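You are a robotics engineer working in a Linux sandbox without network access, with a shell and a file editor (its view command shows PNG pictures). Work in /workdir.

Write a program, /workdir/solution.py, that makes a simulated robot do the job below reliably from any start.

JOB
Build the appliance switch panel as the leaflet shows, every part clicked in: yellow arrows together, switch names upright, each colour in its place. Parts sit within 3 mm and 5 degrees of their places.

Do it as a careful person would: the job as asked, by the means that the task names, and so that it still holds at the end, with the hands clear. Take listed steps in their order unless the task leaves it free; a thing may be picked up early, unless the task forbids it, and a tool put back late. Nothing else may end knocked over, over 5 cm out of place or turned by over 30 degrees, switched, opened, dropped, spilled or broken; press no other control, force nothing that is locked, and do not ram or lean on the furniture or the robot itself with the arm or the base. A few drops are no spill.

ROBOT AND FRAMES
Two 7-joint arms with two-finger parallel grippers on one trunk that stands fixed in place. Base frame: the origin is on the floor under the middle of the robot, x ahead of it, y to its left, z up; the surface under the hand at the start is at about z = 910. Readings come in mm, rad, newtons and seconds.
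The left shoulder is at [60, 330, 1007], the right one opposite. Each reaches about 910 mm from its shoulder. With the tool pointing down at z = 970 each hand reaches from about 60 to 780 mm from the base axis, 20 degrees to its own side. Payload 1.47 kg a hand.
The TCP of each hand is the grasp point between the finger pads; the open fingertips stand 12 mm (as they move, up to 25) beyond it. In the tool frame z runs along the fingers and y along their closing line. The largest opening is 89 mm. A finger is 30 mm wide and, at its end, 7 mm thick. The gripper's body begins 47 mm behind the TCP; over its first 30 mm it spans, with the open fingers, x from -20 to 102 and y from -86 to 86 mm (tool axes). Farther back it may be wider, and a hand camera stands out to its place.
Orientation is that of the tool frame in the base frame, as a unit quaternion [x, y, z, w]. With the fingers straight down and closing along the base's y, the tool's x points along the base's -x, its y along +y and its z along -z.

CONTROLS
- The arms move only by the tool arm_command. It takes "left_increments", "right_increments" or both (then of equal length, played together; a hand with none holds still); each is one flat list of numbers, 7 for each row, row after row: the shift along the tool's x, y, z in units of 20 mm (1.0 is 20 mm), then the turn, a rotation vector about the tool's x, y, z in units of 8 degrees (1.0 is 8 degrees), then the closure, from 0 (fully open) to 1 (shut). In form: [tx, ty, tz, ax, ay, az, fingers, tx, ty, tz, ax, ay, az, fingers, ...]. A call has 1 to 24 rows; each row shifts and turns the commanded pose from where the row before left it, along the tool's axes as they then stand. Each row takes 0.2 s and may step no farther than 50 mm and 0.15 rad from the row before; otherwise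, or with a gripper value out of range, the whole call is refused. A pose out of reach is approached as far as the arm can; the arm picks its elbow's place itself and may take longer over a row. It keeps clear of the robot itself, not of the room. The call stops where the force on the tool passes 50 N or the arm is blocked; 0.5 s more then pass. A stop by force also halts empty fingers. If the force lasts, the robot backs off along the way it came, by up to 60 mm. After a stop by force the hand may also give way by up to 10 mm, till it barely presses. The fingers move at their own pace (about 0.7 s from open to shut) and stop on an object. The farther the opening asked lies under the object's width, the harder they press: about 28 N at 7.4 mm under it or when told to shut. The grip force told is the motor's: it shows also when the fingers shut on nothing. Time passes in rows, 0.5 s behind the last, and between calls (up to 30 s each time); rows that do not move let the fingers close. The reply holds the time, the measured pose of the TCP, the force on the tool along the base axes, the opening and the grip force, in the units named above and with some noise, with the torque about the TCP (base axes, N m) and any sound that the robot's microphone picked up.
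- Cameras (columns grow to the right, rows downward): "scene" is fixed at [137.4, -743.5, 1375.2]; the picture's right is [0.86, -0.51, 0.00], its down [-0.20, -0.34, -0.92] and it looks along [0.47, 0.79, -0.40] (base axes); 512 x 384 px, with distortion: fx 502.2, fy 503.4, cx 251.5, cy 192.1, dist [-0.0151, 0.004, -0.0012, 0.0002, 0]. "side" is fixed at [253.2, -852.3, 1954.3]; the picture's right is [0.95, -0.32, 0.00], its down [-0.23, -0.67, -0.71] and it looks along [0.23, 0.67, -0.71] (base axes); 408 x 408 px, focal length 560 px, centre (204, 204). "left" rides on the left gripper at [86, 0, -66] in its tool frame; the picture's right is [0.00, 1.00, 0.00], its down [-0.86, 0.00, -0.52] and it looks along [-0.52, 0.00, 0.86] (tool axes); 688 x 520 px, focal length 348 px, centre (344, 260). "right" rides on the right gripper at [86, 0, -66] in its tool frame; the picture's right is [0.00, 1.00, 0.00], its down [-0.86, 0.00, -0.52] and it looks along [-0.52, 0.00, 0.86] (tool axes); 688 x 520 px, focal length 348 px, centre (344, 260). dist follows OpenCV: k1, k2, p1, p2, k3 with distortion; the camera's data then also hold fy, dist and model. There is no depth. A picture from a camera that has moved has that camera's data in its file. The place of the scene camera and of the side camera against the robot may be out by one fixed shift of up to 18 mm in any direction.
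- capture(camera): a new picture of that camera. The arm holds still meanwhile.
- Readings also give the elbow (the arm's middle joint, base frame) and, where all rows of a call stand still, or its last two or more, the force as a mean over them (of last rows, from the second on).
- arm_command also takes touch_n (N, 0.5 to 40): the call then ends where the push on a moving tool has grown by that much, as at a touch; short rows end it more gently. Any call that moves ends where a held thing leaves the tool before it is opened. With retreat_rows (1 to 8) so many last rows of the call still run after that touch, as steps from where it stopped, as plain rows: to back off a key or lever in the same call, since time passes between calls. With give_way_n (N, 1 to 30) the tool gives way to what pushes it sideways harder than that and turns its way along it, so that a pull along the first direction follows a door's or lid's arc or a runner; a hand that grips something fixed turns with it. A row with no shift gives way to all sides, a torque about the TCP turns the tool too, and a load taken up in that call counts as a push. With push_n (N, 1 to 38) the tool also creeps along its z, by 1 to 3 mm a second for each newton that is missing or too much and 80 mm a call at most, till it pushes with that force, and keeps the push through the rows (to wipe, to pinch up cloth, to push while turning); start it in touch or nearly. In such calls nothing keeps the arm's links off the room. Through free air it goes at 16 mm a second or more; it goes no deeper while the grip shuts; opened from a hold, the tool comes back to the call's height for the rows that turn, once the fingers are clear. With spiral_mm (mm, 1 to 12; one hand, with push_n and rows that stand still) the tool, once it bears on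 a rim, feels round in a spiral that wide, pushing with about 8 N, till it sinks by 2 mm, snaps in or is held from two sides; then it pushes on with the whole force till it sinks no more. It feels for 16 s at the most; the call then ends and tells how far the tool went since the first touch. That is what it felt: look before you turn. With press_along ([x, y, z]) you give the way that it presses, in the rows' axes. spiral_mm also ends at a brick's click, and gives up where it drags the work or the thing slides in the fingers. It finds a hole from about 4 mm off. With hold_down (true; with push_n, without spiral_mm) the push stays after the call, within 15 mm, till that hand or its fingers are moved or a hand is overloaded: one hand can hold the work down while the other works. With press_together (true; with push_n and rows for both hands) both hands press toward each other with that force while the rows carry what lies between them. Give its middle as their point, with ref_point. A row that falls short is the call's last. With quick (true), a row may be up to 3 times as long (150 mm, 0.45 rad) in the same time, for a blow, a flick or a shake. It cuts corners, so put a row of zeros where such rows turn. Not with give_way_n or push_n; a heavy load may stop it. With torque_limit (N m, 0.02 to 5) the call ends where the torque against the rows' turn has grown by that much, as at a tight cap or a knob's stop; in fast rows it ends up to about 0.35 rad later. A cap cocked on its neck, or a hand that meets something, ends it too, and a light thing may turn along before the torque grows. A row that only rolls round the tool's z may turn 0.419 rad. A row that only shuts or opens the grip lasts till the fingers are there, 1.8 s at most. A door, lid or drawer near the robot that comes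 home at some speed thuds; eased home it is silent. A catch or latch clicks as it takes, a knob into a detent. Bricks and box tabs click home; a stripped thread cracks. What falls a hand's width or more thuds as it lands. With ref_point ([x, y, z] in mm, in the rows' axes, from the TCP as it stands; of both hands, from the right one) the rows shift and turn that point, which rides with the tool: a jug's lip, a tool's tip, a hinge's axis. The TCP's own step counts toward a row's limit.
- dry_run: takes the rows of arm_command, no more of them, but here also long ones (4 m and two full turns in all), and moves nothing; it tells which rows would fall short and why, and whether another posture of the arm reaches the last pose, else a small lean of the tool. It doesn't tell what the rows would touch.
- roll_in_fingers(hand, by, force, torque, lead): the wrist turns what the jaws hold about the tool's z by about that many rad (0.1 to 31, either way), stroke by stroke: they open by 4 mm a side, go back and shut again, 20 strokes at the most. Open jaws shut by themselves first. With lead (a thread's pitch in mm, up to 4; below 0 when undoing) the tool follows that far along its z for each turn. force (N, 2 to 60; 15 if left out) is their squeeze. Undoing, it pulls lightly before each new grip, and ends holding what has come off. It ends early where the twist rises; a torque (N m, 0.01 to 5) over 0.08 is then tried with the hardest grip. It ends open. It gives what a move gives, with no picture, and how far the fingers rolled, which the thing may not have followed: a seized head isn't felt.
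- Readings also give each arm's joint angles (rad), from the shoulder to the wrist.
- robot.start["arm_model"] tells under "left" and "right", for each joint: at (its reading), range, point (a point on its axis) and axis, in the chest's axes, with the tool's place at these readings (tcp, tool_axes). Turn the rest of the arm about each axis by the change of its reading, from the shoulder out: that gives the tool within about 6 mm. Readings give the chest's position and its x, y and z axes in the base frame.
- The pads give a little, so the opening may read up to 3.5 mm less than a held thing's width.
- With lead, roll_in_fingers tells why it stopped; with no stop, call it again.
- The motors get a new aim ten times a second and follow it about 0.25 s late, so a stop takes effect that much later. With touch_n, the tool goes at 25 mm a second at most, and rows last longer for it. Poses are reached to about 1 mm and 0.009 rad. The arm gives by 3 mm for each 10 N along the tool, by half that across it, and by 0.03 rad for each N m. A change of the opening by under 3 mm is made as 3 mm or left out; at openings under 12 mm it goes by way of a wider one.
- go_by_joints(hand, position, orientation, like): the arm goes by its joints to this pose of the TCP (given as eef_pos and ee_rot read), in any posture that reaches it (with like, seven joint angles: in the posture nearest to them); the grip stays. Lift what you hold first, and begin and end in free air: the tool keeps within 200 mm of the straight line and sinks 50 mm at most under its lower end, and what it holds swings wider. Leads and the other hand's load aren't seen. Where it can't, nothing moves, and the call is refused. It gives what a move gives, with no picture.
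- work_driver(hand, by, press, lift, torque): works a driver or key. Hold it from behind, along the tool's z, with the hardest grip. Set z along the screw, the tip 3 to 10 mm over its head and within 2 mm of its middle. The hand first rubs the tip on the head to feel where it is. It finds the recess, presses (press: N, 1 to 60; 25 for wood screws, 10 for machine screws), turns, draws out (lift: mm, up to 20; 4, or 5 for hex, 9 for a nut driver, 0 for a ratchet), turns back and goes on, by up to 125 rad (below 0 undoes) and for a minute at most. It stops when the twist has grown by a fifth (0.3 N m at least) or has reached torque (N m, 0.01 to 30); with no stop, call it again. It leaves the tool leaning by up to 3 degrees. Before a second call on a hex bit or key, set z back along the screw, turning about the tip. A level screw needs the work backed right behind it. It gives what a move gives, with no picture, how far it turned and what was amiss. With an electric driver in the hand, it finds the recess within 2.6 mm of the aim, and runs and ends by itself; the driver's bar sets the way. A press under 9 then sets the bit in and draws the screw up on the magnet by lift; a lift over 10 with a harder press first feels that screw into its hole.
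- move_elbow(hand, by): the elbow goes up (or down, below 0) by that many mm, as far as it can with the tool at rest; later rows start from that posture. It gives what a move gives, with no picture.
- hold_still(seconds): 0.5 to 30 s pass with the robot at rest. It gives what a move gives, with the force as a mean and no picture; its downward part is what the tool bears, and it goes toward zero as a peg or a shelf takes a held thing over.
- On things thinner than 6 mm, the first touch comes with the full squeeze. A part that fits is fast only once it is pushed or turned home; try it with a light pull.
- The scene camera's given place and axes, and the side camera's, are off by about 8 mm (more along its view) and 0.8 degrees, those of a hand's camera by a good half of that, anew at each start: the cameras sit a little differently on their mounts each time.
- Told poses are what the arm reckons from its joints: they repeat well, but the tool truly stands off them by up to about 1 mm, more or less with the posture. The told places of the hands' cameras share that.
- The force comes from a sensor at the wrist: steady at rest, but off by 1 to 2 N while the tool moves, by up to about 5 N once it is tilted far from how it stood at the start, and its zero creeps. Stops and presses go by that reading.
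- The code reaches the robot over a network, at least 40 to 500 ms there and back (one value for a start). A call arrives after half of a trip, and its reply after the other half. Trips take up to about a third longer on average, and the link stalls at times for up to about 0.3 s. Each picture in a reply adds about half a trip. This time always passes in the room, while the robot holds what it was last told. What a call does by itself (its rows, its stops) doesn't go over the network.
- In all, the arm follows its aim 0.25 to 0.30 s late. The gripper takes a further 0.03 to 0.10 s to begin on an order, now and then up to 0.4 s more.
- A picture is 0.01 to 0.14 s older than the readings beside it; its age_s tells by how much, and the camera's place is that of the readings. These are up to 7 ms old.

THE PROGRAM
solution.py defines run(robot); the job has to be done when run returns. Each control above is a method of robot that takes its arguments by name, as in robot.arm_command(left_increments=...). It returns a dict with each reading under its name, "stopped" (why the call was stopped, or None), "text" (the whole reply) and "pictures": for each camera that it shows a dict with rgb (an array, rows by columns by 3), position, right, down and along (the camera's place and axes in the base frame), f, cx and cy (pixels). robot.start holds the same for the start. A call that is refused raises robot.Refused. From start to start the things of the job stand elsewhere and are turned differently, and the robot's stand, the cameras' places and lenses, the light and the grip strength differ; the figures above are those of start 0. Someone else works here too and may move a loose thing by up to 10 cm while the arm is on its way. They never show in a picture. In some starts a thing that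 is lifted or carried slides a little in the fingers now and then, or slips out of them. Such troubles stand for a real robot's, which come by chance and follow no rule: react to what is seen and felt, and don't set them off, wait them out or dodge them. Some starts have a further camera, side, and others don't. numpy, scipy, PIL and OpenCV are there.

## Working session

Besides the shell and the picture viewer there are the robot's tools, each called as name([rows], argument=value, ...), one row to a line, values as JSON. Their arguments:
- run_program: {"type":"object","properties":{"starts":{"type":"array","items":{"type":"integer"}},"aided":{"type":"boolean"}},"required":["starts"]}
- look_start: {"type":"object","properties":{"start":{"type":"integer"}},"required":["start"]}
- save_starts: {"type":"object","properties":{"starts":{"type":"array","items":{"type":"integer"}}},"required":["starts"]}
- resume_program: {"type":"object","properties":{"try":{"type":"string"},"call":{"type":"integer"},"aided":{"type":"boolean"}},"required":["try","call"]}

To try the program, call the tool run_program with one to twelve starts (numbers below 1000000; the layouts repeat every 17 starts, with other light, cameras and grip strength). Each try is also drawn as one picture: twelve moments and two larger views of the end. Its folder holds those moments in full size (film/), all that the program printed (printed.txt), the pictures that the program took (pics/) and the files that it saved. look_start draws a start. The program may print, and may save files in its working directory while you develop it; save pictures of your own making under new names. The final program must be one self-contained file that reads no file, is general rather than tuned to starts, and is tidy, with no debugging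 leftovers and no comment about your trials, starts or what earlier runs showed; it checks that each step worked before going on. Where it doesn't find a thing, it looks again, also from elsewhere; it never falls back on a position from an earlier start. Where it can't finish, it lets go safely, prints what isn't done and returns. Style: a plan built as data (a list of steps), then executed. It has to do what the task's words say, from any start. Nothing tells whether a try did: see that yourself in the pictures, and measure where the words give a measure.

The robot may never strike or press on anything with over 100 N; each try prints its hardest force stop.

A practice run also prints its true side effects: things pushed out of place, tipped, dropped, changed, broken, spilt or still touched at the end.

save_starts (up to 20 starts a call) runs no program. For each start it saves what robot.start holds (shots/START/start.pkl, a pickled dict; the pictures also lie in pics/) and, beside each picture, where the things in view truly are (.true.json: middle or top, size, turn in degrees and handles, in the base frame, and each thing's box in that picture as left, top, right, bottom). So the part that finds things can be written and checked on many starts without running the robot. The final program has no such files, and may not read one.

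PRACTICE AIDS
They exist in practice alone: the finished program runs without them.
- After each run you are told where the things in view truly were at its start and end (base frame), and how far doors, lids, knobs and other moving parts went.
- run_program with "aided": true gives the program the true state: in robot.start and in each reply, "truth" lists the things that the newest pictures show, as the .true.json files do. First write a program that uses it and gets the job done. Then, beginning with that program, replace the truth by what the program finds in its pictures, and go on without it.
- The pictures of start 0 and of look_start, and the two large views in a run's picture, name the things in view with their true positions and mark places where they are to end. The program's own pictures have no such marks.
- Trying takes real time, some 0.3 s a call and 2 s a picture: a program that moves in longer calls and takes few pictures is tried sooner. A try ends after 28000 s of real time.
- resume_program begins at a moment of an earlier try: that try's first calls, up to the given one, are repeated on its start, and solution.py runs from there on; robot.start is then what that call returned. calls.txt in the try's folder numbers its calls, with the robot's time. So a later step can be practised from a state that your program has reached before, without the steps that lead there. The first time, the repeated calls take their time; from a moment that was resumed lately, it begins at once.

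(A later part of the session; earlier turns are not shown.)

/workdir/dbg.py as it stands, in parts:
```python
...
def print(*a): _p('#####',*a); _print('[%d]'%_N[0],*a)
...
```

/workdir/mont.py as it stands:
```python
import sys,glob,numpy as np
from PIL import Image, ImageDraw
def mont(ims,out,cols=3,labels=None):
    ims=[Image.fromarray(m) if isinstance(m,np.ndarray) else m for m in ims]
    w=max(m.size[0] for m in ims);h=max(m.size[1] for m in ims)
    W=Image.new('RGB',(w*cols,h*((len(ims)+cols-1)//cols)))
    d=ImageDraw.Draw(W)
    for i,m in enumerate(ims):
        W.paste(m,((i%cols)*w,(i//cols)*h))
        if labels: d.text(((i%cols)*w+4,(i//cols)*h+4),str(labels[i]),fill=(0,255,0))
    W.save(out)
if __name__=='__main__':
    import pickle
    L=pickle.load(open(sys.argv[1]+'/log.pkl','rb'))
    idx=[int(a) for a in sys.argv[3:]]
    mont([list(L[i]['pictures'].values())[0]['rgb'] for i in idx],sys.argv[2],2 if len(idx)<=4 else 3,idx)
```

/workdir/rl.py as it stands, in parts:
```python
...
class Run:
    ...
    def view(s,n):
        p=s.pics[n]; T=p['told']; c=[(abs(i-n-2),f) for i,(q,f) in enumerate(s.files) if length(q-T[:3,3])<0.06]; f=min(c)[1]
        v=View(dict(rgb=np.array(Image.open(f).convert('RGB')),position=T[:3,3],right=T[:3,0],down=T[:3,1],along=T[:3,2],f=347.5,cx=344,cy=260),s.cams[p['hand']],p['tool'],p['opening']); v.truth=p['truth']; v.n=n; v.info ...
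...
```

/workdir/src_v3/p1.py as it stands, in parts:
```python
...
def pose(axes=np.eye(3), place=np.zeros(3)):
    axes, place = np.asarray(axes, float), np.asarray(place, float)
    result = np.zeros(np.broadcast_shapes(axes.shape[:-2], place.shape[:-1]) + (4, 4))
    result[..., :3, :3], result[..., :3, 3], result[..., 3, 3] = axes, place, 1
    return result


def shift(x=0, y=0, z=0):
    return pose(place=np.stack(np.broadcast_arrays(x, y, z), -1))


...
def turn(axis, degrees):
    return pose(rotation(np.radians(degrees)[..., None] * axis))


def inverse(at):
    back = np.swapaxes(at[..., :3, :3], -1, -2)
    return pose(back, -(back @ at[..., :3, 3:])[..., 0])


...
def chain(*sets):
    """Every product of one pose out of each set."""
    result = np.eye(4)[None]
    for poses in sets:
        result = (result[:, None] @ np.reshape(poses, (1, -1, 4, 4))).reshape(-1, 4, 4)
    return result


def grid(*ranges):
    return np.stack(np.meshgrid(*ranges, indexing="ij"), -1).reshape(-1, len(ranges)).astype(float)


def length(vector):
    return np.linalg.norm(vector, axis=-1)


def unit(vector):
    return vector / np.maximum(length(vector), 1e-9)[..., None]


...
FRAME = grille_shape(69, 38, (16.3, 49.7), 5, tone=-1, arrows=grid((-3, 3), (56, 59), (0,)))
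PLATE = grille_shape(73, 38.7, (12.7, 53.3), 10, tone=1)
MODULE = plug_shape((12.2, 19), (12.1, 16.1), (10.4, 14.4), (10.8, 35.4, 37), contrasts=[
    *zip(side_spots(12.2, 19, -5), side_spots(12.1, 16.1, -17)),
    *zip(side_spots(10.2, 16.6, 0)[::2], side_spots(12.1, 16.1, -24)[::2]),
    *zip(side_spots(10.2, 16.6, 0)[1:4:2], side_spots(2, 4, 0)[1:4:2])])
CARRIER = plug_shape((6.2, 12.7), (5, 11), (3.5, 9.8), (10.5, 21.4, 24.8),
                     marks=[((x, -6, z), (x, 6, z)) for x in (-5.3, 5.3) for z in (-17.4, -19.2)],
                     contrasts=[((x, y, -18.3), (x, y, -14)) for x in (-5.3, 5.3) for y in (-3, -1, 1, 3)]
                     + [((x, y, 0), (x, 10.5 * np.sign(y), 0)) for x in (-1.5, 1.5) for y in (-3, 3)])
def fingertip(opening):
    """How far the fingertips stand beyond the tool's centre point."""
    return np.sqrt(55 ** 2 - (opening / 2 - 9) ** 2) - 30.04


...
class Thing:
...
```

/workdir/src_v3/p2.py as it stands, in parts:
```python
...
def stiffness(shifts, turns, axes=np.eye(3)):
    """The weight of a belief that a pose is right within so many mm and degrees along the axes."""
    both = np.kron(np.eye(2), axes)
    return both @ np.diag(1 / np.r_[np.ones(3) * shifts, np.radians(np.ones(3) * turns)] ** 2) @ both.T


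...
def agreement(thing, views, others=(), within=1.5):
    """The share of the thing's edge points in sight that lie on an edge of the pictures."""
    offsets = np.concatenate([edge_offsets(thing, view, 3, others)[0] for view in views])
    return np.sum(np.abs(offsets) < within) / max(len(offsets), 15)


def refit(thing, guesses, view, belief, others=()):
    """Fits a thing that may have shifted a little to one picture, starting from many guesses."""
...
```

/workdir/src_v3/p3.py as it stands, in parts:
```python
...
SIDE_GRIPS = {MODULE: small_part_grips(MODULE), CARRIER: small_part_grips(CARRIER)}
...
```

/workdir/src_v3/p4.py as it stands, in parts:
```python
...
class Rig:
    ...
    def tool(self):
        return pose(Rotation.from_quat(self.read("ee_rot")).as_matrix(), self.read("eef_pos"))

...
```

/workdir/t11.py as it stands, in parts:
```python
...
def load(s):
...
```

```bash
cd /workdir && cat dbg.py && cat rl.py && ls
```

```text
# ======================= debug harness (not part of the final file)
import time as _t, pickle as _pk, traceback as _tb
np.set_printoptions(precision=1, suppress=True, linewidth=220)
_T0=_t.time(); _N=[0,0]; _TRUTH={}; _PICS=[]; _LOG=open('dbg.txt','w'); _print=print
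def _p(*a):
    _print('%4.0f'%(_t.time()-_T0),*a,file=_LOG,flush=True)
def print(*a): _p('#####',*a); _print('[%d]'%_N[0],*a)
_call=Rig.call
def _c(self,control,**k):
    _N[0]+=1; r=None
    try:
        r=_call(self,control,**k); return r
    finally:
        R=self.readings; h=self.arm.name
        if control=='capture' and r:
            self._truth=r.get('truth') or []
        else:
            ex={a:b for a,b in k.items() if a in('touch_n','push_n','spiral_mm')}
            n=len(k.get(h+'_increments',[]))//7
            notes=[x[:70] for x in R['text'].split('\n') if x.startswith(('heard','the ')) ]
            _p('    c%d'%_N[0],h[0],control[:3],n or '',ex or '',np.array(R[h+'_eef_pos']),'F',np.array(R[h+'_force']),'o',R[h+'_opening'],(R['stopped'] or '')[18:90],notes or '',
               ('dq %.2f'%np.abs(np.array(R[h+'_joint angles'])-k['like']).max()) if 'like' in k else '')
Rig.call=_c
_look=Rig.look
def _l(self):
    v=_look(self); v.n=_N[1]; _N[1]+=1; v.truth=self._truth; v.hand=self.arm.name
    _PICS.append(dict(n=v.n,hand=v.hand,jpg=cv2.imencode('.png',v.rgb)[1] if 0 else None,told=v.told,tool=v.tool,opening=v.opening,truth=v.truth,call=_N[0]))
    _p('    c%d'%_N[0],'PIC',v.n); return v
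Rig.look=_l
def _err(t,views):
    tr=[x for v in views[-1:] for x in v.truth]
    if not tr: return ''
    key={FRAME:'grid',PLATE:'plate',MODULE:'module',CARRIER:'carrier'}.get(t.shape,'back box')
    tr=[x for x in tr if key in x['name']]
    if not tr: return ''
    mid=t.middle if key!='back box' else carry(t.pose,np.array([[0,0,-42.5]]))[0]
    x=min(tr,key=lambda x:length(mid-x['centre']))
    return 'TRUE %s d%s tilt %.0f/%s yaw %.1f/%s'%(x['name'],mid+t.pose[:3,2]*2*('switch' in x['name'])-x['centre'],np.degrees(np.arccos(min(t.pose[2,2],1))),x['tilt'],heading(t.pose),x['yaw'])
def _ov(tag,v,things):
    im=v.rgb.copy()
    for t,col in zip(things,((0,255,0),(255,0,255),(0,200,255))*9):
        P=carry(t.pose,t.shape.points); ok=~v.hidden(P,things)
        for q in v.project(P)[ok]: cv2.circle(im,(int(q[0]*8),int(q[1]*8)),7,col,-1,cv2.LINE_AA,3)
    cv2.putText(im,'%d %s'%(v.n,tag),(4,16),0,.55,(0,255,0),2); cv2.imwrite('ov_%03d_%s.jpg'%(v.n,tag),im[...,::-1],[1,88])
def _wrap(cls,name,after=None):
    f=getattr(cls,name)
    def g(self,*a,**k):
        _p(name,*[x.name for x in a if isinstance(x,(Thing,Step))]); r=None
        try: r=f(self,*a,**k); return r
        finally:
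            if after:
                try: after(self,r,*a)
                except Exception: _p(_tb.format_exc())
    setattr(cls,name,g)
def _a_int(s,r,views,w):
    _p('  mounts',[difference(c.mount,np.eye(4))*(1,1,1,57,57,57) for c in s.rig.cameras.values()],'spots',len(s.spots))
    _STATE.append(([c.mount for c in s.rig.cameras.values()],[(c.wood_tint,c.wood_light) for c in s.rig.cameras.values()]))
    if s.panel:
        class V: truth=[x for v in views for x in v.truth]
        for t in [s.panel]+s.loose+s.fixtures: _p('  ',t.name,t.middle,'%.0f'%heading(t.pose),'%.2f'%agreement(t,best_views(views,t.middle,[]) or views,[o for o in s.cover(t) if o is not t]),_err(t,[V]) if t not in s.fixtures else '')
        for v in views[5:7]+views[15:17]: _ov('survey',v,[s.panel]+s.loose+s.fixtures)
_STATE=[]; MOST_SETBACKS=6
_wrap(Scene,'interpret',_a_int)
def _a_ins(s,r,t):
    _p('  ->',t.name,t.sure,t.middle,'z',np.round(t.pose[:3,2],2).tolist(),'agr',np.array([agreement(t,[v],s.cover(t)) for v in t.views])*100,_err(t,t.views))
    for v in t.views[:2]: _ov('insp',v,[t])
_wrap(Scene,'inspect',_a_ins)
_ib=Scene.inspect_box
def _ib2(s):
    n=len(s.panel.views); _ib(s); t=s.panel
    if len(t.views)>n:
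        _p('  box',t.pose[:3,3],'agr',np.array([agreement(t,[v]) for v in t.views])*100,_err(t,t.views))
        for v in t.views: _ov('box',v,[t])
Scene.inspect_box=_ib2
def _a_nm(s,r,*a):
    if r:
        part,m,h=r; A=part.pose@m.grip; B=m.target@m.grip
        _p('  MOVE',part.name,'HOME' if h else 'up' if m.target[2,2]>.9 else 'lying',m.arm.name,'cost %.1f'%m.cost,'w %.0f/%.0f'%(m.grips.width,m.grips.opening),'' if m.grips.square else 'ROUGH','tilt %.0f -> %.0f'%tuple(np.degrees(np.arccos(-T[2,2]))*np.sign(T[2,0]+1e-6) for T in(A,B)),m.target[:3,3])
_wrap(Builder,'next_move',_a_nm)
for _n in('pick','set_down','insert','press','let_go'): _wrap(Builder,_n)
_wrap(Scene,'search_panel')
_ch=Builder.check_hold
def _ch2(s,v):
    old=s.rig.load.pose; _PICS[v.n]['hold']=([FRAME,PLATE,MODULE,CARRIER].index(s.rig.load.shape),old); t=_ch(s,v); d=difference(s.rig.load.pose,old)*(1,1,1,57,57,57)
    _p('  hold',d,'agr %.2f'%agreement(t,[v]),_err(t,[v])); _ov('hold',v,[t]); return t
Builder.check_hold=_ch2
_tp=Scene.track_panel
def _tp2(s,v,held):
    old=s.panel.pose; _PICS[v.n]['panel']=(old,len(s.panel.shape.blocks),held.pose)
    try: _tp(s,v,held)
    finally:
        t=s.panel; _p('  panel',difference(t.pose,old)*(1,1,1,57,57,57),'agr %.2f'%agreement(t,[v],[held],2),_err(t,[v])); _ov('hold',v,[held,t])
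Scene.track_panel=_tp2
_al=align
def align(things,views,beliefs,reaches=(4,3,2),others=(),cameras=()):
    import sys; fn=sys._getframe(1).f_code.co_name; old=things[0].pose
    _al(things,views,beliefs,reaches,others,cameras)
    if fn in('pick',):
        t=things[0]; _p('  align',fn,difference(t.pose,old)*(1,1,1,57,57,57),'agr %.2f'%agreement(t,views[-1:],others,2.5 if fn=='pick' else 2),_err(t,views))
        _ov(fn,views[-1],[t]+(list(others) if fn!='pick' else []))
_run=run
def run(robot):
    try: _run(robot)
    except Exception: print(_tb.format_exc())
    _pk.dump((_PICS,_STATE),open('pics.pkl','wb')); _print('calls',_N,'real %.0f'%(_t.time()-_T0))
import time,sys,pickle,glob,json
exec(''.join(open(f'src/p{i}.py').read() for i in(1,2,3,4)))
from PIL import Image
from mont import mont
np.set_printoptions(precision=1,suppress=True,linewidth=200)
class Run:
    def __init__(s,n):
        s.d=glob.glob('runs/%03d_*'%n if isinstance(n,int) else 'runs/'+n)[0]; s.pics,s.state=pickle.load(open(s.d+'/pics.pkl','rb'))[:2]
        s.cams={}
        for i,h in enumerate(('left','right')):
            c=s.cams[h]=Camera(); c.mount=s.state[0][0][i]; c.wood_tint,c.wood_light=s.state[0][1][i]
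        s.files=[(np.array(json.load(open(f))['position']),f[:-5]+'.png') for f in sorted(glob.glob(s.d+'/pics/*.json')) if 'true' not in f and ('left' in f or 'right' in f)]
    def view(s,n):
        p=s.pics[n]; T=p['told']; c=[(abs(i-n-2),f) for i,(q,f) in enumerate(s.files) if length(q-T[:3,3])<0.06]; f=min(c)[1]
        v=View(dict(rgb=np.array(Image.open(f).convert('RGB')),position=T[:3,3],right=T[:3,0],down=T[:3,1],along=T[:3,2],f=347.5,cx=344,cy=260),s.cams[p['hand']],p['tool'],p['opening']); v.truth=p['truth']; v.n=n; v.info=p; return v
def draw(v,things):
    im=v.rgb.copy()
    for t,col in zip(things,((0,255,0),(255,0,255),(0,200,255))*9):
        P=carry(t.pose,t.shape.points); ok=~v.hidden(P,things)
        for q in v.project(P)[ok]: cv2.circle(im,(int(q[0]*8),int(q[1]*8)),9,col,-1,cv2.LINE_AA,3)
    return im
__pycache__
cams8.pkl
col.pkl
dbg.py
e1.py
e2.py
e3.py
e4.py
e5.py
e6.py
ed.py
geo.py
geo2.py
k0.py
kin.py
kin_.py
lib0.py
lib1.py
lib2.py
m.py
mk.sh
mont.py
pics
rl.py
runs
seg.py
shots
solution.py
src
src_v1
src_v2
src_v3
start0
t1.py
t10.py
t11.py
t12.py
t13.py
t14.py
t15.py
t16.py
t17.py
t2.py
t20.py
t21.py
t22.py
t23.py
t3.py
t30.py
t31.py
t32.py
t33.py
t34.py
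t35.py
t4.py
t5.py
t6.py
t7.py
t8.py
t9.py
tl.py
u.py
v
x1.py
z1.py
z2.py
```

```bash
cd /workdir && cat t30.py t31.py; echo ------; cat t33.py t34.py; echo -----; cat t35.py; echo ----; cat t23.py; ls runs | tail -30; nproc; free -m
```

```text
from rl import *
# list the hold pictures of carriers with true poses
def truepose(x):
    return x
ims=[]
for n in ('026_start36','026_start41','026_start50','026_start35'):
    R=Run(n)
    for p in R.pics:
        if 'hold' in p and 'panel' in p and p['hold'][0]==3:
            v=R.view(p['n']); old=v.tool@p['hold'][1]; new=p['panel'][2]
            tr=[x for x in p['truth'] if 'carrier' in x['name']]
            x=min(tr,key=lambda x:length(Thing(CARRIER,old).middle-x['centre']))
            Rm=v.tool[:3,:3]
            print(n,p['n'],'true-old (tool)',(x['centre']-Thing(CARRIER,old).middle)@Rm,'true-new',(x['centre']-Thing(CARRIER,new).middle)@Rm)
            if len(ims)<12 and p['n']%2==0:
                c=v.project(Thing(CARRIER,old).middle[None])[0].astype(int)
                S=5
                im=cv2.resize(v.rgb[c[1]-50:c[1]+50,c[0]-60:c[0]+60],None,fx=S,fy=S,interpolation=cv2.INTER_CUBIC)
                for at,col in((new,(0,255,0)),):
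                    t=Thing(CARRIER,at); P=carry(at,CARRIER.points); ok=~v.hidden(P,[t])
                    for q in (v.project(P)[ok]-c+(60,50)+0.5)*S: cv2.circle(im,(int(q[0]),int(q[1])),2,col,-1)
                cv2.putText(im,'%s %d'%(n,p['n']),(4,16),0,.55,(0,255,0),2)
                ims.append(Image.fromarray(im))
print(x)
mont(ims[:6],'v/m.png',3)
from rl import *
import os
SH=[FRAME,PLATE,MODULE,CARRIER]; KEY=['grid','plate','module','carrier']
for d in sorted(glob.glob('runs/0[12]*')):
    if not os.path.exists(d+'/pics.pkl'): continue
    try: pics=pickle.load(open(d+'/pics.pkl','rb'))[0]
    except Exception as e: continue
    E=[];last=-5
    for p in pics:
        if 'hold' in p:
            k=p['hold'][0]; old=p['tool']@p['hold'][1]; t=Thing(SH[k],old)
            tr=[x for x in p['truth'] if KEY[k] in x['name']]
            if not tr: continue
            x=min(tr,key=lambda x:length(t.middle-x['centre']))
            e=(x['centre']-t.middle-old[:3,2]*2*('switch' in x['name']))
            first=p['n']!=last+1 or 'panel' not in p; last=p['n']
            if first:
                E.append(e@p['tool'][:3,:3])
                if length(e)>2.6: print(d[5:],p['n'],x['name'],'ins' if 'panel' in p else 'set','tool',e@p['tool'][:3,:3],'base',e,'tilt',round(np.degrees(np.arccos(old[2,2]))),x['tilt'],'tooltilt',round(np.degrees(np.arccos(-p['tool'][2,2]))))
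    if E: print(d[5:],len(E),'median',np.median(E,0),'mad',np.median(np.abs(E-np.median(E,0)),0)*1.48)
------
from rl import *
import os,re
# colour statistics of carriers in close views, using logged inspect results
out=[]
for d in sorted(glob.glob('runs/026*'))+['runs/018_start8']:
    if not os.path.exists(d+'/pics.pkl'): continue
    R=Run(d[5:]); L=open(d+'/dbg.txt').read().split('\n'); pics=[]
    seen=0
    for l in L:
        m=re.search(r'PIC (\d+)',l)
        if m: pics.append(int(m[1]))
        m=re.search(r'-> (\w*) fuse carrier \w+ \[(.*?)\] z \[(.*?)\].*TRUE (\w+) fuse carrier d\[(.*?)\].*yaw (\S+)/',l)
        if m and length(np.array(m[5].split(),float))<2.5 and seen<14:
            seen+=1
            mid=np.array(m[2].split(),float); V=[R.view(n) for n in pics[-2:]]
            try: t,sc=find_small(CARRIER,V,near(mid,0,(TABLE,TABLE+9) if mid[2]<950 else (mid[2]-12.4,)),[])
            except Exception as e: continue
            if length(t.middle-mid)>3: continue
            row=[]
            for v in V:
                sp=carry(t.pose,CARRIER.spots); sp=sp[~v.hidden(sp,[t])]
                if len(sp)<3: continue
                ti=v.sample(v.tint()-v.camera.wood_tint,sp); px=v.sample(cv2.GaussianBlur(v.rgb,(0,0),1.2),sp)
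                row.append((np.round(np.median(ti,0)+(0.26,0),2).tolist(),np.median(px,0).astype(int).tolist()))
                out.append((d,m[4],v.n,t.pose,np.array(v.camera.wood_tint),px))
            print(d[9:],m[4][:5].ljust(5),np.round(V[0].camera.wood_tint,2).tolist(),row,flush=True)
pickle.dump(out,open('col.pkl','wb'))
from rl import *
out=pickle.load(open('col.pkl','rb')); RS={}
SP=np.concatenate([grid(np.linspace(-5,5,4),np.linspace(-10.5,10.5,7),(0,)),grid((-6.2,6.2),np.linspace(-10.5,10.5,7),(-2.5,-5,-8)),grid(np.linspace(-4.5,4.5,4),(-12.7,12.7),(-2.5,-5,-8)),
  grid((-5,5),np.linspace(-9,9,7),(-13,-15)),grid((-3,0,3),(-11,11),(-13,-16,-19)),grid((-2,2),np.linspace(-8,8,5),(-24.8,))])
res={}
for d,name,n,P,wt,px in out:
    R=RS.setdefault(d,None) or Run(d[5:]); RS[d]=R
    v=R.view(n); t=Thing(CARRIER,P); sp=carry(P,SP); sp=sp[~v.hidden(sp,[t])]
    r=v.sample(v.tint()-v.camera.wood_tint,sp)[:,0]+0.26
    res.setdefault(name,[]).append(r)
for name,L in res.items():
    for q in (50,70,80,90):
        a=np.array([np.percentile(r,q) for r in L]); b=np.array([np.percentile(np.r_[L[i],L[i+1]],q) for i in range(0,len(L)-1,2)])
        print(name,q,len(a),'single',np.percentile(a,[0,5,50,95,100]).round(2).tolist(),'pair',np.percentile(b,[0,5,50,95,100]).round(2).tolist())
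-----
from rl import *
def cover(stations,aside=(0,0)):
    V=[]
    for side in (1,-1):
        for x,y,z,yaw,tilt in stations:
            lens=shift(x+aside[0],y*side+aside[1],z)@turn(Z,yaw*side)@turn(Y,tilt)@DOWNWARD; tool=lens@shift(*-LENS[:3,3]); T=tool@LENS
            s=ARMS[side<0].postures(tool[None])[1][0]
            if s>1.5: print('strain',side,x,y,s)
            V.append(View(dict(rgb=np.zeros((520,688,3),np.uint8),position=T[:3,3],right=T[:3,0],down=T[:3,1],along=T[:3,2],f=347.5,cx=344,cy=260),Camera(),tool,89))
    print('    ',' '.join('%4d'%y for y in range(0,751,50)))
    for x in range(900,199,-50):
        print('%4d'%x,' '.join('%4d'%len(best_views(V,np.array([x,y,922.]),[],99)) for y in range(0,751,50)))
cover(SURVEY); cover(NEAR_SURVEY+SURVEY)
----
# survey regression: small parts found vs truth
import time,sys,pickle
import rl; from rl import *
from z1 import truths,survey
def views_for(s):
    if s.isdigit():
        cams={a:Camera() for a in ARMS}; L=survey(int(s)); V=[]
        for l in L[2:11]+L[12:21]+L[:2]:
            h,p=list(l['pictures'].items())[0]; st=l['state']
            V.append(View(p,cams[ARMS[h=='right']],pose(Rotation.from_quat(st[h+'_ee_rot']).as_matrix(),st[h+'_eef_pos']),st[h+'_opening']))
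        for c in cams.values(): learn_wood(c,[v for v in V if v.camera is c])
        return cams,V,truths(L)
    R=Run(s); V=[R.view(i) for i in range(20)]; T={}
    for c in R.cams.values(): c.mount=np.eye(4)
    for v in V:
        for t in v.truth: T[t['name']+str(tuple(np.round(np.array(t['centre'])/9)))]=t
    return {a:R.cams[a.name] for a in ARMS},V,T
_b=blobs; NB=[]
def bl(*a,**k):
    r=_b(*a,**k); NB.append(len(r)); return r
rl.blobs=bl
SC=[]; _f=find_small
def fs(*a):
    r=_f(*a); SC.append(float(r[1])); return r
rl.find_small=fs
for s in sys.argv[1:]:
    t0=time.time(); cams,V,T=views_for(s); NB.clear(); SC.clear()
    class G: cameras=cams
    S=Scene(G); S.interpret(V,[x.shape for x in PLAN]); out=[]
    for k,t in T.items():
        if 'module' in k or 'carrier' in k:
            p=min(S.loose[2:],key=lambda p:length(p.middle-t['centre'])); d=length(p.middle-t['centre']); tilt=np.degrees(np.arccos(np.clip(p.pose[2,2],-1,1)))
            if d>4 or abs(tilt-t['tilt'])>12 or (p.name and p.name not in k): out.append('%s d %.0f tilt %.0f/%d %s'%(k[:18],d,tilt,t['tilt'],p.name))
    sc=sorted([round(x,2) for x in SC]); print(s,[x for x in sc if 0.52<x<0.85],len(S.loose),'blobs',NB,'%.0fs'%(time.time()-t0),out,flush=True)
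014_start8
015_start8
016_start8
017_start8
018_start8
019_start35
019_start37
019_start38
020_start35
021_start37
022_start37
023_start35
024_start37
025_start35
026_start34
026_start35
026_start36
026_start37
026_start38
026_start39
026_start41
026_start45
026_start47
026_start48
026_start49
026_start50
027_start41
027_start48
027_start49
027_start50
2
               total        used        free      shared  buff/cache   available
Mem:            3984         266        3802          13          80        3718
Swap:              0           0           0
```

```bash
cd /workdir && grep -v PIC runs/027_start49/dbg.txt | grep -v ' go_ ' | cut -c1-200 | sed -n 1,90p; cat m.py
```

```text
   0 let_go
  84 interpret
 103   mounts [array([-1.1,  5. , -0.5, -0.7, -0.1, -0.3]), array([-1.2,  4.9, -1. ,  0.1, -0. ,  0.3])] spots 57
 103     [571.5 -58.3 961.9] -86 0.95 TRUE back box block d[-0.5 -0.3  0.9] tilt 0/0 yaw -86.1/-86.0
 103    grid frame [532.3 149.4 936. ] 94 1.00 TRUE grid frame d[0.3 0.4 1. ] tilt 0/0 yaw 94.0/-86.0
 103    face plate [ 561.6 -275.2  937.2] 94 0.87 TRUE face plate d[-0.4 -0.2 -0.8] tilt 0/0 yaw 94.0/-86.0
 103     [ 580.4 -385.   932. ] -89 0.94 TRUE fuse module d[-0.6 -0.   1. ] tilt 90/90 yaw -88.8/143.0
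 103    fuse module [727.7  -2.3 928.9] 4 0.95 TRUE fuse module d[-0.3  0.7  0.9] tilt 87/87 yaw 3.8/5.0
 103    fuse module [ 691.3 -265.8  937.6] -86 0.96 TRUE fuse module d[0.3 0.2 0.6] tilt 0/0 yaw -86.2/-86.0
 103     [624.4 318.2 928.5] -84 0.91 TRUE red switch module d[ 0.4 -0.   0.6] tilt 86/86 yaw -84.4/94.0
 103     [669.2 100.8 932.7] 25 0.94 TRUE black switch module d[0.1 0.4 1.7] tilt 90/90 yaw 24.5/-57.0
 103     [ 711.3 -212.8  931.2] -3 0.88 TRUE blue switch module d[-0.2 -0.5  0.2] tilt 90/90 yaw -3.5/-138.0
 103    red fuse carrier [567.1 371.2 916.5] -112 0.90 TRUE red fuse carrier d[ 0.1  0.2 -0.5] tilt 81/81 yaw -112.0/60.0
 103    black fuse carrier [721.1 195.7 918.6] -169 0.88 TRUE black fuse carrier d[ 0.1 -0.3  1.6] tilt 80/81 yaw -168.8/-5.0
 103    brown fuse carrier [685.3 287.1 926.8] 141 0.87 TRUE brown fuse carrier d[0.3 0.1 0.8] tilt 89/90 yaw 141.3/-41.0
 103     [586.7 -57.5 921.5] -86 0.99 
 103     [ 876.   -82.3 1022.7] -91 0.84 
 126   box [ 572.1  -57.6 1004.4] agr [97.6 89.4] TRUE back box block d[0.1 0.3 0.9] tilt 0/0 yaw -86.1/-86.0
 126 inspect grid frame
 133   -> grid frame True [532.1 149.7 935.9] z [-0.0, -0.0, 1.0] agr [98.9 98.9] TRUE grid frame d[0.1 0.7 0.9] tilt 0/0 yaw -86.0/-86.0
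 133 next_move grid frame grid frame
 133   MOVE grid frame HOME left cost 0.6 w 33/47  tilt 6 -> 6 [ 572.1  -57.6 1004.4]
 133 pick grid frame
 136     c61 l arm 2  [ 509.9  234.6 1039.3] F [ 0.2 -0.1  0.2] o 46.7   
 141   align pick [-0.  -0.   0.1 -0.1 -0.   0. ] agr 1.00 TRUE grid frame d[0.1 0.6 1. ] tilt 0/0 yaw -86.0/-86.0
 142     c66 l arm 2  [531.  151.8 984.7] F [0.1 0.  0. ] o 46.7   
 143     c67 l arm 1  [531.  151.9 984.6] F [ 0.1 -0.1  0.4] o 46.7   
 146     c68 l arm 15 {'touch_n': 6} [532.9 152.5 949.5] F [-0.2  0.1  0.2] o 46.7   
 147     c69 l arm 1  [532.1 153.2 949.2] F [0.  0.  0.3] o 46.7   
 148     c70 l arm 1  [532.2 153.  949.3] F [0.1 0.1 0.3] o 46.7   
 151     c71 l arm 2  [532.2 153.  949.4] F [0.1 0.1 0.4] o 32.7   
 155     c72 l arm 4  [531.7 152.2 994.5] F [-0.1 -0.1 -0.7] o 32.7   
 155 insert grid frame grid frame
 162   hold [-0.   0.1  1.9 -0.2  0.2 -0.1] agr 1.00 TRUE grid frame d[0.2 0.3 0.8] tilt 1/0 yaw -85.9/-86.0
 162   panel [-2.9  0.2 -0.1  0.2  0.   0. ] agr 0.92 TRUE back box block d[-2.7  0.6  0.8] tilt 0/0 yaw -86.0/-86.0
 165     c77 l arm 2  [ 569.   -54.2 1025.7] F [-0.1  0.1 -0.6] o 32.7   
 166     c78 l arm 1  [ 569.   -54.4 1025.5] F [ 0.   0.  -0.4] o 32.4   
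 167     c79 l arm 1  [ 569.2  -54.9 1026.7] F [ 0.1  0.1 -0.5] o 32.4   
 174     c80 l arm 10 {'push_n': 5} [ 568.5  -55.8 1018.7] F [ 0.2 -1.   2.9] o 32.4   
 179     c81 l arm 6 {'push_n': 8} [ 568.8  -55.7 1018.3] F [-1.   0.6  6.5] o 32.7   
 183     c82 l arm 5 {'push_n': 12} [ 568.7  -55.5 1017.5] F [-2.1  1.5 11.6] o 32.7   
 188     c83 l arm 5 {'push_n': 17} [ 568.5  -55.5 1017.3] F [-0.1  0.1 16.2] o 32.7   
 192     c84 l arm 5 {'push_n': 22} [ 568.5  -55.5 1017.2] F [-2.   1.7 20.9] o 32.7   
 197     c85 l arm 5 {'push_n': 26} [ 568.4  -55.5 1017. ] F [-2.3  1.5 25.1] o 32.7   
 201     c86 l arm 5 {'push_n': 30} [ 568.5  -55.6 1017.2] F [-3.9  2.9 28.6] o 32.7   
 206     c87 l arm 5 {'push_n': 34} [ 568.5  -55.5 1017. ] F [-2.7  2.5 32.1] o 32.7   
 210     c88 l arm 5 {'push_n': 38} [ 568.4  -55.7 1015.5] F [-1.6  2.3 35.9] o 32.7   
 214     c89 l arm 5 {'push_n': 38} [ 568.4  -55.9 1014. ] F [-0.5  0.4 35.8] o 32.7   
 220     c90 l arm 6  [ 568.6  -55.6 1011.7] F [-0.6  0.5 36.2] o 32.7   
 224     c91 l arm 5 {'push_n': 1} [ 566.7  -54.4 1011.7] F [ 0.5 -2.4  2.7] o 32.4   
 227     c92 l arm 2  [ 566.6  -54.4 1011.7] F [-0.2  0.   0.1] o 39.7   
 229     c93 l arm 3  [ 566.9  -52.8 1040.1] F [-0.3  0.1 -0.2] o 39.7   
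 229 press grid frame grid frame
 231     c94 l arm 2  [ 566.9  -52.8 1039.9] F [0. 0. 0.] o 0.0   
 236     c96 l arm 12 {'touch_n': 5} [ 570.2  -67.  1048.5] F [-0.1  0.2  0.1] o 0.0   
 237     c97 l arm 1  [ 569.9  -67.5 1046.8] F [0.  0.1 0. ] o 0.0   
 245     c98 l arm 14 {'push_n': 6} [ 569.9  -67.  1033.3] F [-1.1  0.7  5.1] o 0.0   
 249     c99 l arm 5 {'push_n': 12} [ 569.8  -66.9 1033.2] F [-2.4  1.8 12.1] o 0.0   
 253     c100 l arm 5 {'push_n': 17} [ 569.7  -66.9 1033.2] F [-0.8  0.9 16.4] o 0.0   
 258     c101 l arm 5 {'push_n': 22} [ 569.6  -66.8 1033.1] F [-2.   1.9 22.3] o 0.0   
 262     c102 l arm 5 {'push_n': 26} [ 569.6  -66.9 1033.1] F [-3.   2.6 25.6] o 0.0   
 267     c103 l arm 5 {'push_n': 30} [ 569.4  -66.8 1033.1] F [-3.   1.6 30.3] o 0.0   
 272     c104 l arm 5 {'push_n': 34} [ 569.4  -66.6 1033.1] F [-1.   0.7 34.2] o 0.0   
 277     c105 l arm 5 {'push_n': 38} [ 569.3  -66.6 1033.1] F [-2.2  1.6 37.9] o 0.0   
 281     c106 l arm 5 {'push_n': 38} [ 569.4  -66.6 1033.1] F [-2.2  1.4 37.7] o 0.0   
 286     c107 l arm 6  [ 569.3  -66.6 1033. ] F [-3.2  2.3 41.2] o 0.0   
 291     c108 l arm 5 {'push_n': 1} [ 568.2  -65.3 1033.3] F [ 1.1 -1.4  3.7] o 0.0   
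 293     c109 l arm 3  [ 567.3  -65.2 1064.9] F [-0.2  0.   0. ] o 0.0   
 293 inspect grid frame
 298     c111 l arm 2  [ 569.2   21.8 1134.3] F [0.2 0.  0.6] o 88.8   
 304   -> grid frame True [ 566.8  -58.1 1004.2] z [0.03, -0.01, 1.0] agr [95.7 96.7] TRUE grid frame d[ 0.8 -0.1  0.2] tilt 1/2 yaw -86.1/-86.0
 304 next_move grid frame grid frame
 304   MOVE grid frame HOME right cost 0.0 w 33/47  tilt 1 -> 0 [ 569.3  -57.5 1004.3]
 304 pick grid frame
 310     c118 r arm 2  [ 280.1 -479.6 1229.9] F [0.1 0.1 0.2] o 46.7   
 316   align pick [-0.3 -0.   0.3 -0.5  0.5 -0.1] agr 1.00 TRUE grid frame d[ 0.4 -0.1  0.6] tilt 2/2 yaw -86.2/-86.0
 318     c122 r arm 2  [ 566.4  -57.3 1050.6] F [ 0.2 -0.1 -0.1] o 46.7   
 319     c123 r arm 1  [ 566.5  -57.4 1050.7] F [ 0.2 -0.1 -0.1] o 46.7   
 323     c124 r arm 14 {'touch_n': 6} [ 567.   -58.9 1017.4] F [ 0.2 -0.2  0. ] o 46.7   
 325     c125 r arm 1  [ 566.6  -59.  1017.1] F [-0.2 -0.1 -0.1] o 46.7   
 326     c126 r arm 1  [ 566.6  -57.9 1016. ] F [ 0.1  0.  -0.1] o 46.7   
 329     c127 r arm 2  [ 567.1  -58.  1017. ] F [-0.3 -0.4  0.1] o 32.4   
 333     c128 r arm 4 {'touch_n': 6} [ 567.1  -58.  1023.8] F [ 0.   0.  -0.8] o 32.4   
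 335     c129 r arm 4  [ 567.   -58.1 1068.8] F [ 0.1  0.  -1. ] o 32.4   
 335 insert grid frame grid frame
 339   hold [-1.1 -0.3  0.6  0.3  0.2 -0. ] agr 0.85 TRUE grid frame d[ 0.2 -0.4 -0.1] tilt 0/0 yaw -86.2/-86.0
 339   panel [ 3.7 -6.1 -0.1 -0.1 -0.   0.2] agr 0.53 TRUE back box block d[ 1.  -4.5  0.6] tilt 0/0 yaw -85.8/-86.0
 339 ##### Setback: the panel is not where it was.
 339 let_go
 342     c132 r arm 3  [ 569.3  -57.8 1077.7] F [-0.1  0.2 -1. ] o 32.4   
import sys,glob
from PIL import Image
from mont import mont
d=glob.glob('runs/%03d_*'%int(sys.argv[1]) if sys.argv[1].isdigit() else 'runs/'+sys.argv[1])[0]
fs=[sorted(glob.glob(d+'/ov_%03d*%s*.jpg'%(int(a.split('_')[0]),(a.split('_')+[''])[1])))[0] for a in sys.argv[2:]]
mont([Image.open(f) for f in fs],'v/m.png',2 if len(fs)<=4 else 3)
```

```bash
cd /workdir && cat > t36.py <<'E'
from rl import *
import os
SH=[FRAME,PLATE,MODULE,CARRIER]; KEY=['grid','plate','module','carrier']
def hold_new(shape,tool,load,view,lat=1.5,stiff=0.4):
    held,pads=Thing(shape,tool@load),shift(z=fingertip(view.opening)-5)
    down=unit(-tool[2,:3]*(1,0,1)); aside=np.cross(Y,down)
    slides=grid(np.arange(-3,13,1.5),(-lat,0,lat))@np.array([down,aside])
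    swings=np.arange(-30,31,5)*(1 if shape in SIDE_GRIPS else .5)
    guesses=chain(tool@pads,pose(place=slides),turn(Y,swings),inverse(pads)@load)
    refit(held,guesses,view,stiffness((stiff,0.4,0.7),(0.5,1.5,0.5),tool[:3,:3]@np.array([aside,Y,down]).T))
    return held
def hold_old(shape,tool,load,view):
    held,pads=Thing(shape,tool@load),shift(z=fingertip(view.opening)-5)
    swings=np.arange(-30,31,5)*(1 if shape in SIDE_GRIPS else .5)
    guesses=chain(tool@pads,pose(place=grid(np.arange(-9,10,1.5),(0,),np.arange(-3,13,1.5))),turn(Y,swings),inverse(pads)@load)
    refit(held,guesses,view,stiffness((1,0.4,0.5),(0.5,1.5,0.5),tool[:3,:3]))
    return held
if __name__=='__main__':
  out=[]
  for d in sorted(glob.glob('runs/02[67]*'))[int(sys.argv[1])::2]:
    if not os.path.exists(d+'/pics.pkl'): continue
    R=Run(d[5:]); last=-5
    for p in R.pics:
        if 'hold' in p:
            k=p['hold'][0]; first=p['n']!=last+1; last=p['n']
            if not first or 'panel' not in p or k<2: continue
            t=Thing(SH[k],p['tool']@p['hold'][1]); tr=[x for x in p['truth'] if KEY[k] in x['name']]
            if not tr: continue
            x=min(tr,key=lambda x:length(t.middle-x['centre'])); v=R.view(p['n'])
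            E=lambda t:t.middle+t.pose[:3,2]*2*('switch' in x['name'])-x['centre']
            r=[t,hold_old(SH[k],p['tool'],p['hold'][1],v),hold_new(SH[k],p['tool'],p['hold'][1],v),hold_new(SH[k],p['tool'],p['hold'][1],v,0.01,0.25)]
            out.append((d,p['n'],k,[E(q) for q in r],[np.degrees(np.arccos(min(q.pose[2,2],1))) for q in r],x['tilt'],[agreement(q,[v]) for q in r]))
  pickle.dump(out,open('h%s.pkl'%sys.argv[1],'wb'))
E
export OMP_NUM_THREADS=1 OPENBLAS_NUM_THREADS=1; time (python3 t36.py 0 & python3 t36.py 1; wait); python3 - <<'E'
import pickle,numpy as np
np.set_printoptions(precision=1,suppress=True,linewidth=200)
o=pickle.load(open('/workdir/h0.pkl','rb'))+pickle.load(open('/workdir/h1.pkl','rb'))
for k in(2,3):
    E=np.array([r[3] for r in o if r[2]==k]); print(k,len(E))
    for j in range(4): print('  xy',np.percentile(np.linalg.norm(E[:,j,:2],axis=1),[50,80,90,100]),'z',np.percentile(E[:,j,2],[0,10,50,90,100]))
for r in o:
    if max(np.linalg.norm(e) for e in r[3][::2])>2.6: print(r[0][5:],r[1],r[2],*r[3],np.array(r[4]),r[5],np.array(r[6])*100)
E
```

```text
2 53
  xy [0.6 1.2 1.5 2.1] z [-1.  -0.6  0.2  1.6  2.9]
  xy [0.7 1.2 1.4 2.9] z [-2.9 -1.6 -0.4  0.6  2.6]
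  xy [0.6 1.1 1.3 2.8] z [-2.8 -1.4 -0.5  0.4  2.5]
  xy [0.6 1.1 1.3 2. ] z [-2.4 -1.2 -0.1  1.3  1.6]
3 50
  xy [ 0.8  1.8  2.2 15.8] z [-9.4 -6.6 -0.3  0.9  2.6]
  xy [ 1.1  2.7  3.4 21.4] z [-22.2 -10.5  -1.8   0.3   4.1]
  xy [ 1.   1.8  2.5 14.6] z [-21.3  -7.5  -1.5   0.3   2. ]
  xy [ 0.8  1.7  3.1 16.5] z [-19.7  -7.   -1.3   0.3   1.7]
026_start34 97 2 [ 1.1 -0.7 -0.3] [ 2.7 -1.1  2.6] [ 2.6 -1.1  2.5] [ 1.2 -0.7  0.1] [0.4 0.7 0.7 0.4] 0 [ 91.7 100.  100.   97.2]
026_start34 137 3 [ 0.8 -0.5  1. ] [ 1.6 -1.2 -2.1] [ 2.9 -1.3 -2.7] [ 0.4 -1.  -0.7] [0.3 3.7 4.4 3.2] 1 [27.9 80.4 73.3 77.8]
026_start36 207 3 [-0.6 -0.1  0.7] [-1.7 -0.4 -2.1] [-1.8 -0.4 -2.3] [-0.6 -0.5 -0.9] [0.2 0.5 0.6 2.2] 1 [68.2 90.7 90.7 82.6]
026_start36 357 3 [-0.8  0.3  0.7] [-1.1  0.2 -0.6] [-2.1  0.3 -1.8] [-0.9  0.2 -0.4] [0.1 0.3 0.9 0.2] 3 [54.3 89.1 89.1 84.8]
026_start35 163 2 [ 0.1 -0.5  2.9] [ 0.3 -0.2 -0.1] [ 0.3 -0.4 -0.3] [ 0.3 -0.4 -0.4] [0.3 0.6 0.6 0.2] 0 [ 33.3 100.  100.  100. ]
026_start35 208 3 [-1.7 -0.3  0.2] [-1.1 -4.  -3.6] [-1.2 -2.2 -1.9] [-1.3 -0.8 -0.6] [0.2 2.6 1.9 2.3] 4 [44.4 76.6 76.1 64.4]
026_start48 144 3 [ 1.  -0.5  2.6] [ 1.2 -0.8  2.6] [ 0.9 -0.6  2. ] [ 0.8 -0.6  1.7] [0.4 2.8 2.5 2.3] 2 [81.  92.1 94.7 92.1]
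026_start48 148 3 [ 1.7 -0.4  0.1] [ 1.4 -0.9  0.6] [ 2.  -1.   1.8] [ 0.6 -0.6 -1.1] [0.3 5.4 5.6 5.2] 2 [ 63.6 100.  100.   97.7]
026_start48 160 3 [ 0.2 -0.5 -2. ] [ 2.3 -1.4  2. ] [-1.8 -0.  -6.8] [-0.8 -0.3 -4.8] [0.2 4.7 2.9 4.8] 3 [ 75.  100.   88.9  81.4]
026_start48 169 3 [15.1 -4.6 -7.4] [ 20.6  -5.9 -18.9] [13.8 -4.2 -8.6] [11.9 -3.9 -6.9] [ 0.4  9.7  0.7 17.2] 85 [41.7 91.1 73.  89.7]
026_start48 249 3 [ 0.2 -0.7 -1.2] [-4.1  0.5 -9.8] [-0.8 -0.6 -2.7] [-0.8 -0.6 -2.7] [0.3 3.4 4.9 4.9] 2 [68.2 87.  81.4 81.4]
026_start48 261 3 [ 0.3 -0.4 -0. ] [ 1.5 -0.9 -2.6] [ 1.4 -0.8 -2.6] [ 1.6 -0.8 -1.8] [0.4 2.9 1.7 6.4] 3 [47.9 81.6 75.5 78.3]
026_start48 305 3 [ 5.7 -2.1 -7.4] [ -0.   -0.7 -13.6] [  1.5  -0.9 -11.7] [ 2.7 -1.4 -9.5] [ 0.1  8.5 14.5 15. ] 78 [45.5 67.4 76.9 78.4]
026_start48 309 3 [ 0.  -0.  -9.2] [ -1.3   0.  -15.6] [ -0.3   0.2 -13.6] [ -0.1   0.3 -12.6] [0.3 5.6 5.1 1.5] 84 [47.7 74.5 71.7 60.9]
026_start48 348 3 [-1.8  0.2 -2. ] [ 0.1 -0.2 -1.4] [-0.4 -0.1 -1.1] [-1.5  0.2 -0.1] [0.3 0.5 1.3 0.5] 1 [68.8 85.4 85.4 83.3]
026_start48 352 3 [-1.6  0.3 -0.7] [-2.9  0.5 -8.2] [-2.4  0.4 -7.4] [-1.8  0.3 -6.1] [0.2 2.4 2.6 0.1] 7 [19.  93.8 95.8 82.2]
026_start48 356 3 [10.6 -2.3 -7.3] [ 17.2  -4.  -10.2] [14.3 -2.9 -6.2] [16.1 -3.5 -8.2] [ 0.3  7.1 27.1 29.5] 90 [53.1 55.1 73.8 69.8]
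026_start48 391 3 [-5.5  0.9 -6.5] [  0.7  -0.6 -13.1] [ -1.8   0.4 -18.2] [-6.5  0.8 -7.8] [ 0.1  5.4 10.9  4.6] 88 [33.3 72.9 69.8 68.2]
026_start48 395 3 [ 2.  -0.5 -9.4] [ -0.5  -0.2 -22.2] [  0.5  -0.5 -21.3] [  5.   -1.3 -19.7] [ 0.3  3.7  0.4 15.7] 81 [57.1 61.8 57.9 66.7]
026_start48 416 3 [0.  0.4 0.4] [-0.1  0.1 -1. ] [-1.2  0.5 -3.5] [-1.1  0.5 -3.3] [0.1 3.2 4.4 4.6] 3 [50.  88.4 86.7 86.7]
026_start48 424 3 [ 0.3 -0.5 -1.4] [-0.3  0.   0. ] [-1.3  0.2 -2.9] [ 0.2 -0.1  1.4] [0.1 1.1 1.1 1.1] 6 [68.2 86.  81.8 86. ]
026_start48 438 3 [-2.5  0.8 -1.3] [-0.1  0.  -1.3] [-2.4  0.7 -0.1] [-3.5  1.2  1.1] [0.3 2.7 5.9 5.3] 1 [60.9 85.4 91.5 87.2]
026_start50 180 3 [ 0.6 -0.4 -1.1] [ 3.  -0.7 -3.5] [ 1.7 -0.7 -2.2] [ 0.5 -0.6 -1. ] [3.4 1.4 2.  2.5] 2 [88.4 91.3 87.  86. ]
027_start48 47 2 [ 1.3 -0.6  2. ] [ 0.5 -0.2 -1.4] [-0.4 -0.  -2.8] [ 0.9 -0.3 -0.8] [0.1 0.4 0.1 0.8] 1 [50.  97.4 97.4 87.2]
real	0m13.663s
user	0m17.993s
sys	0m1.082s
```

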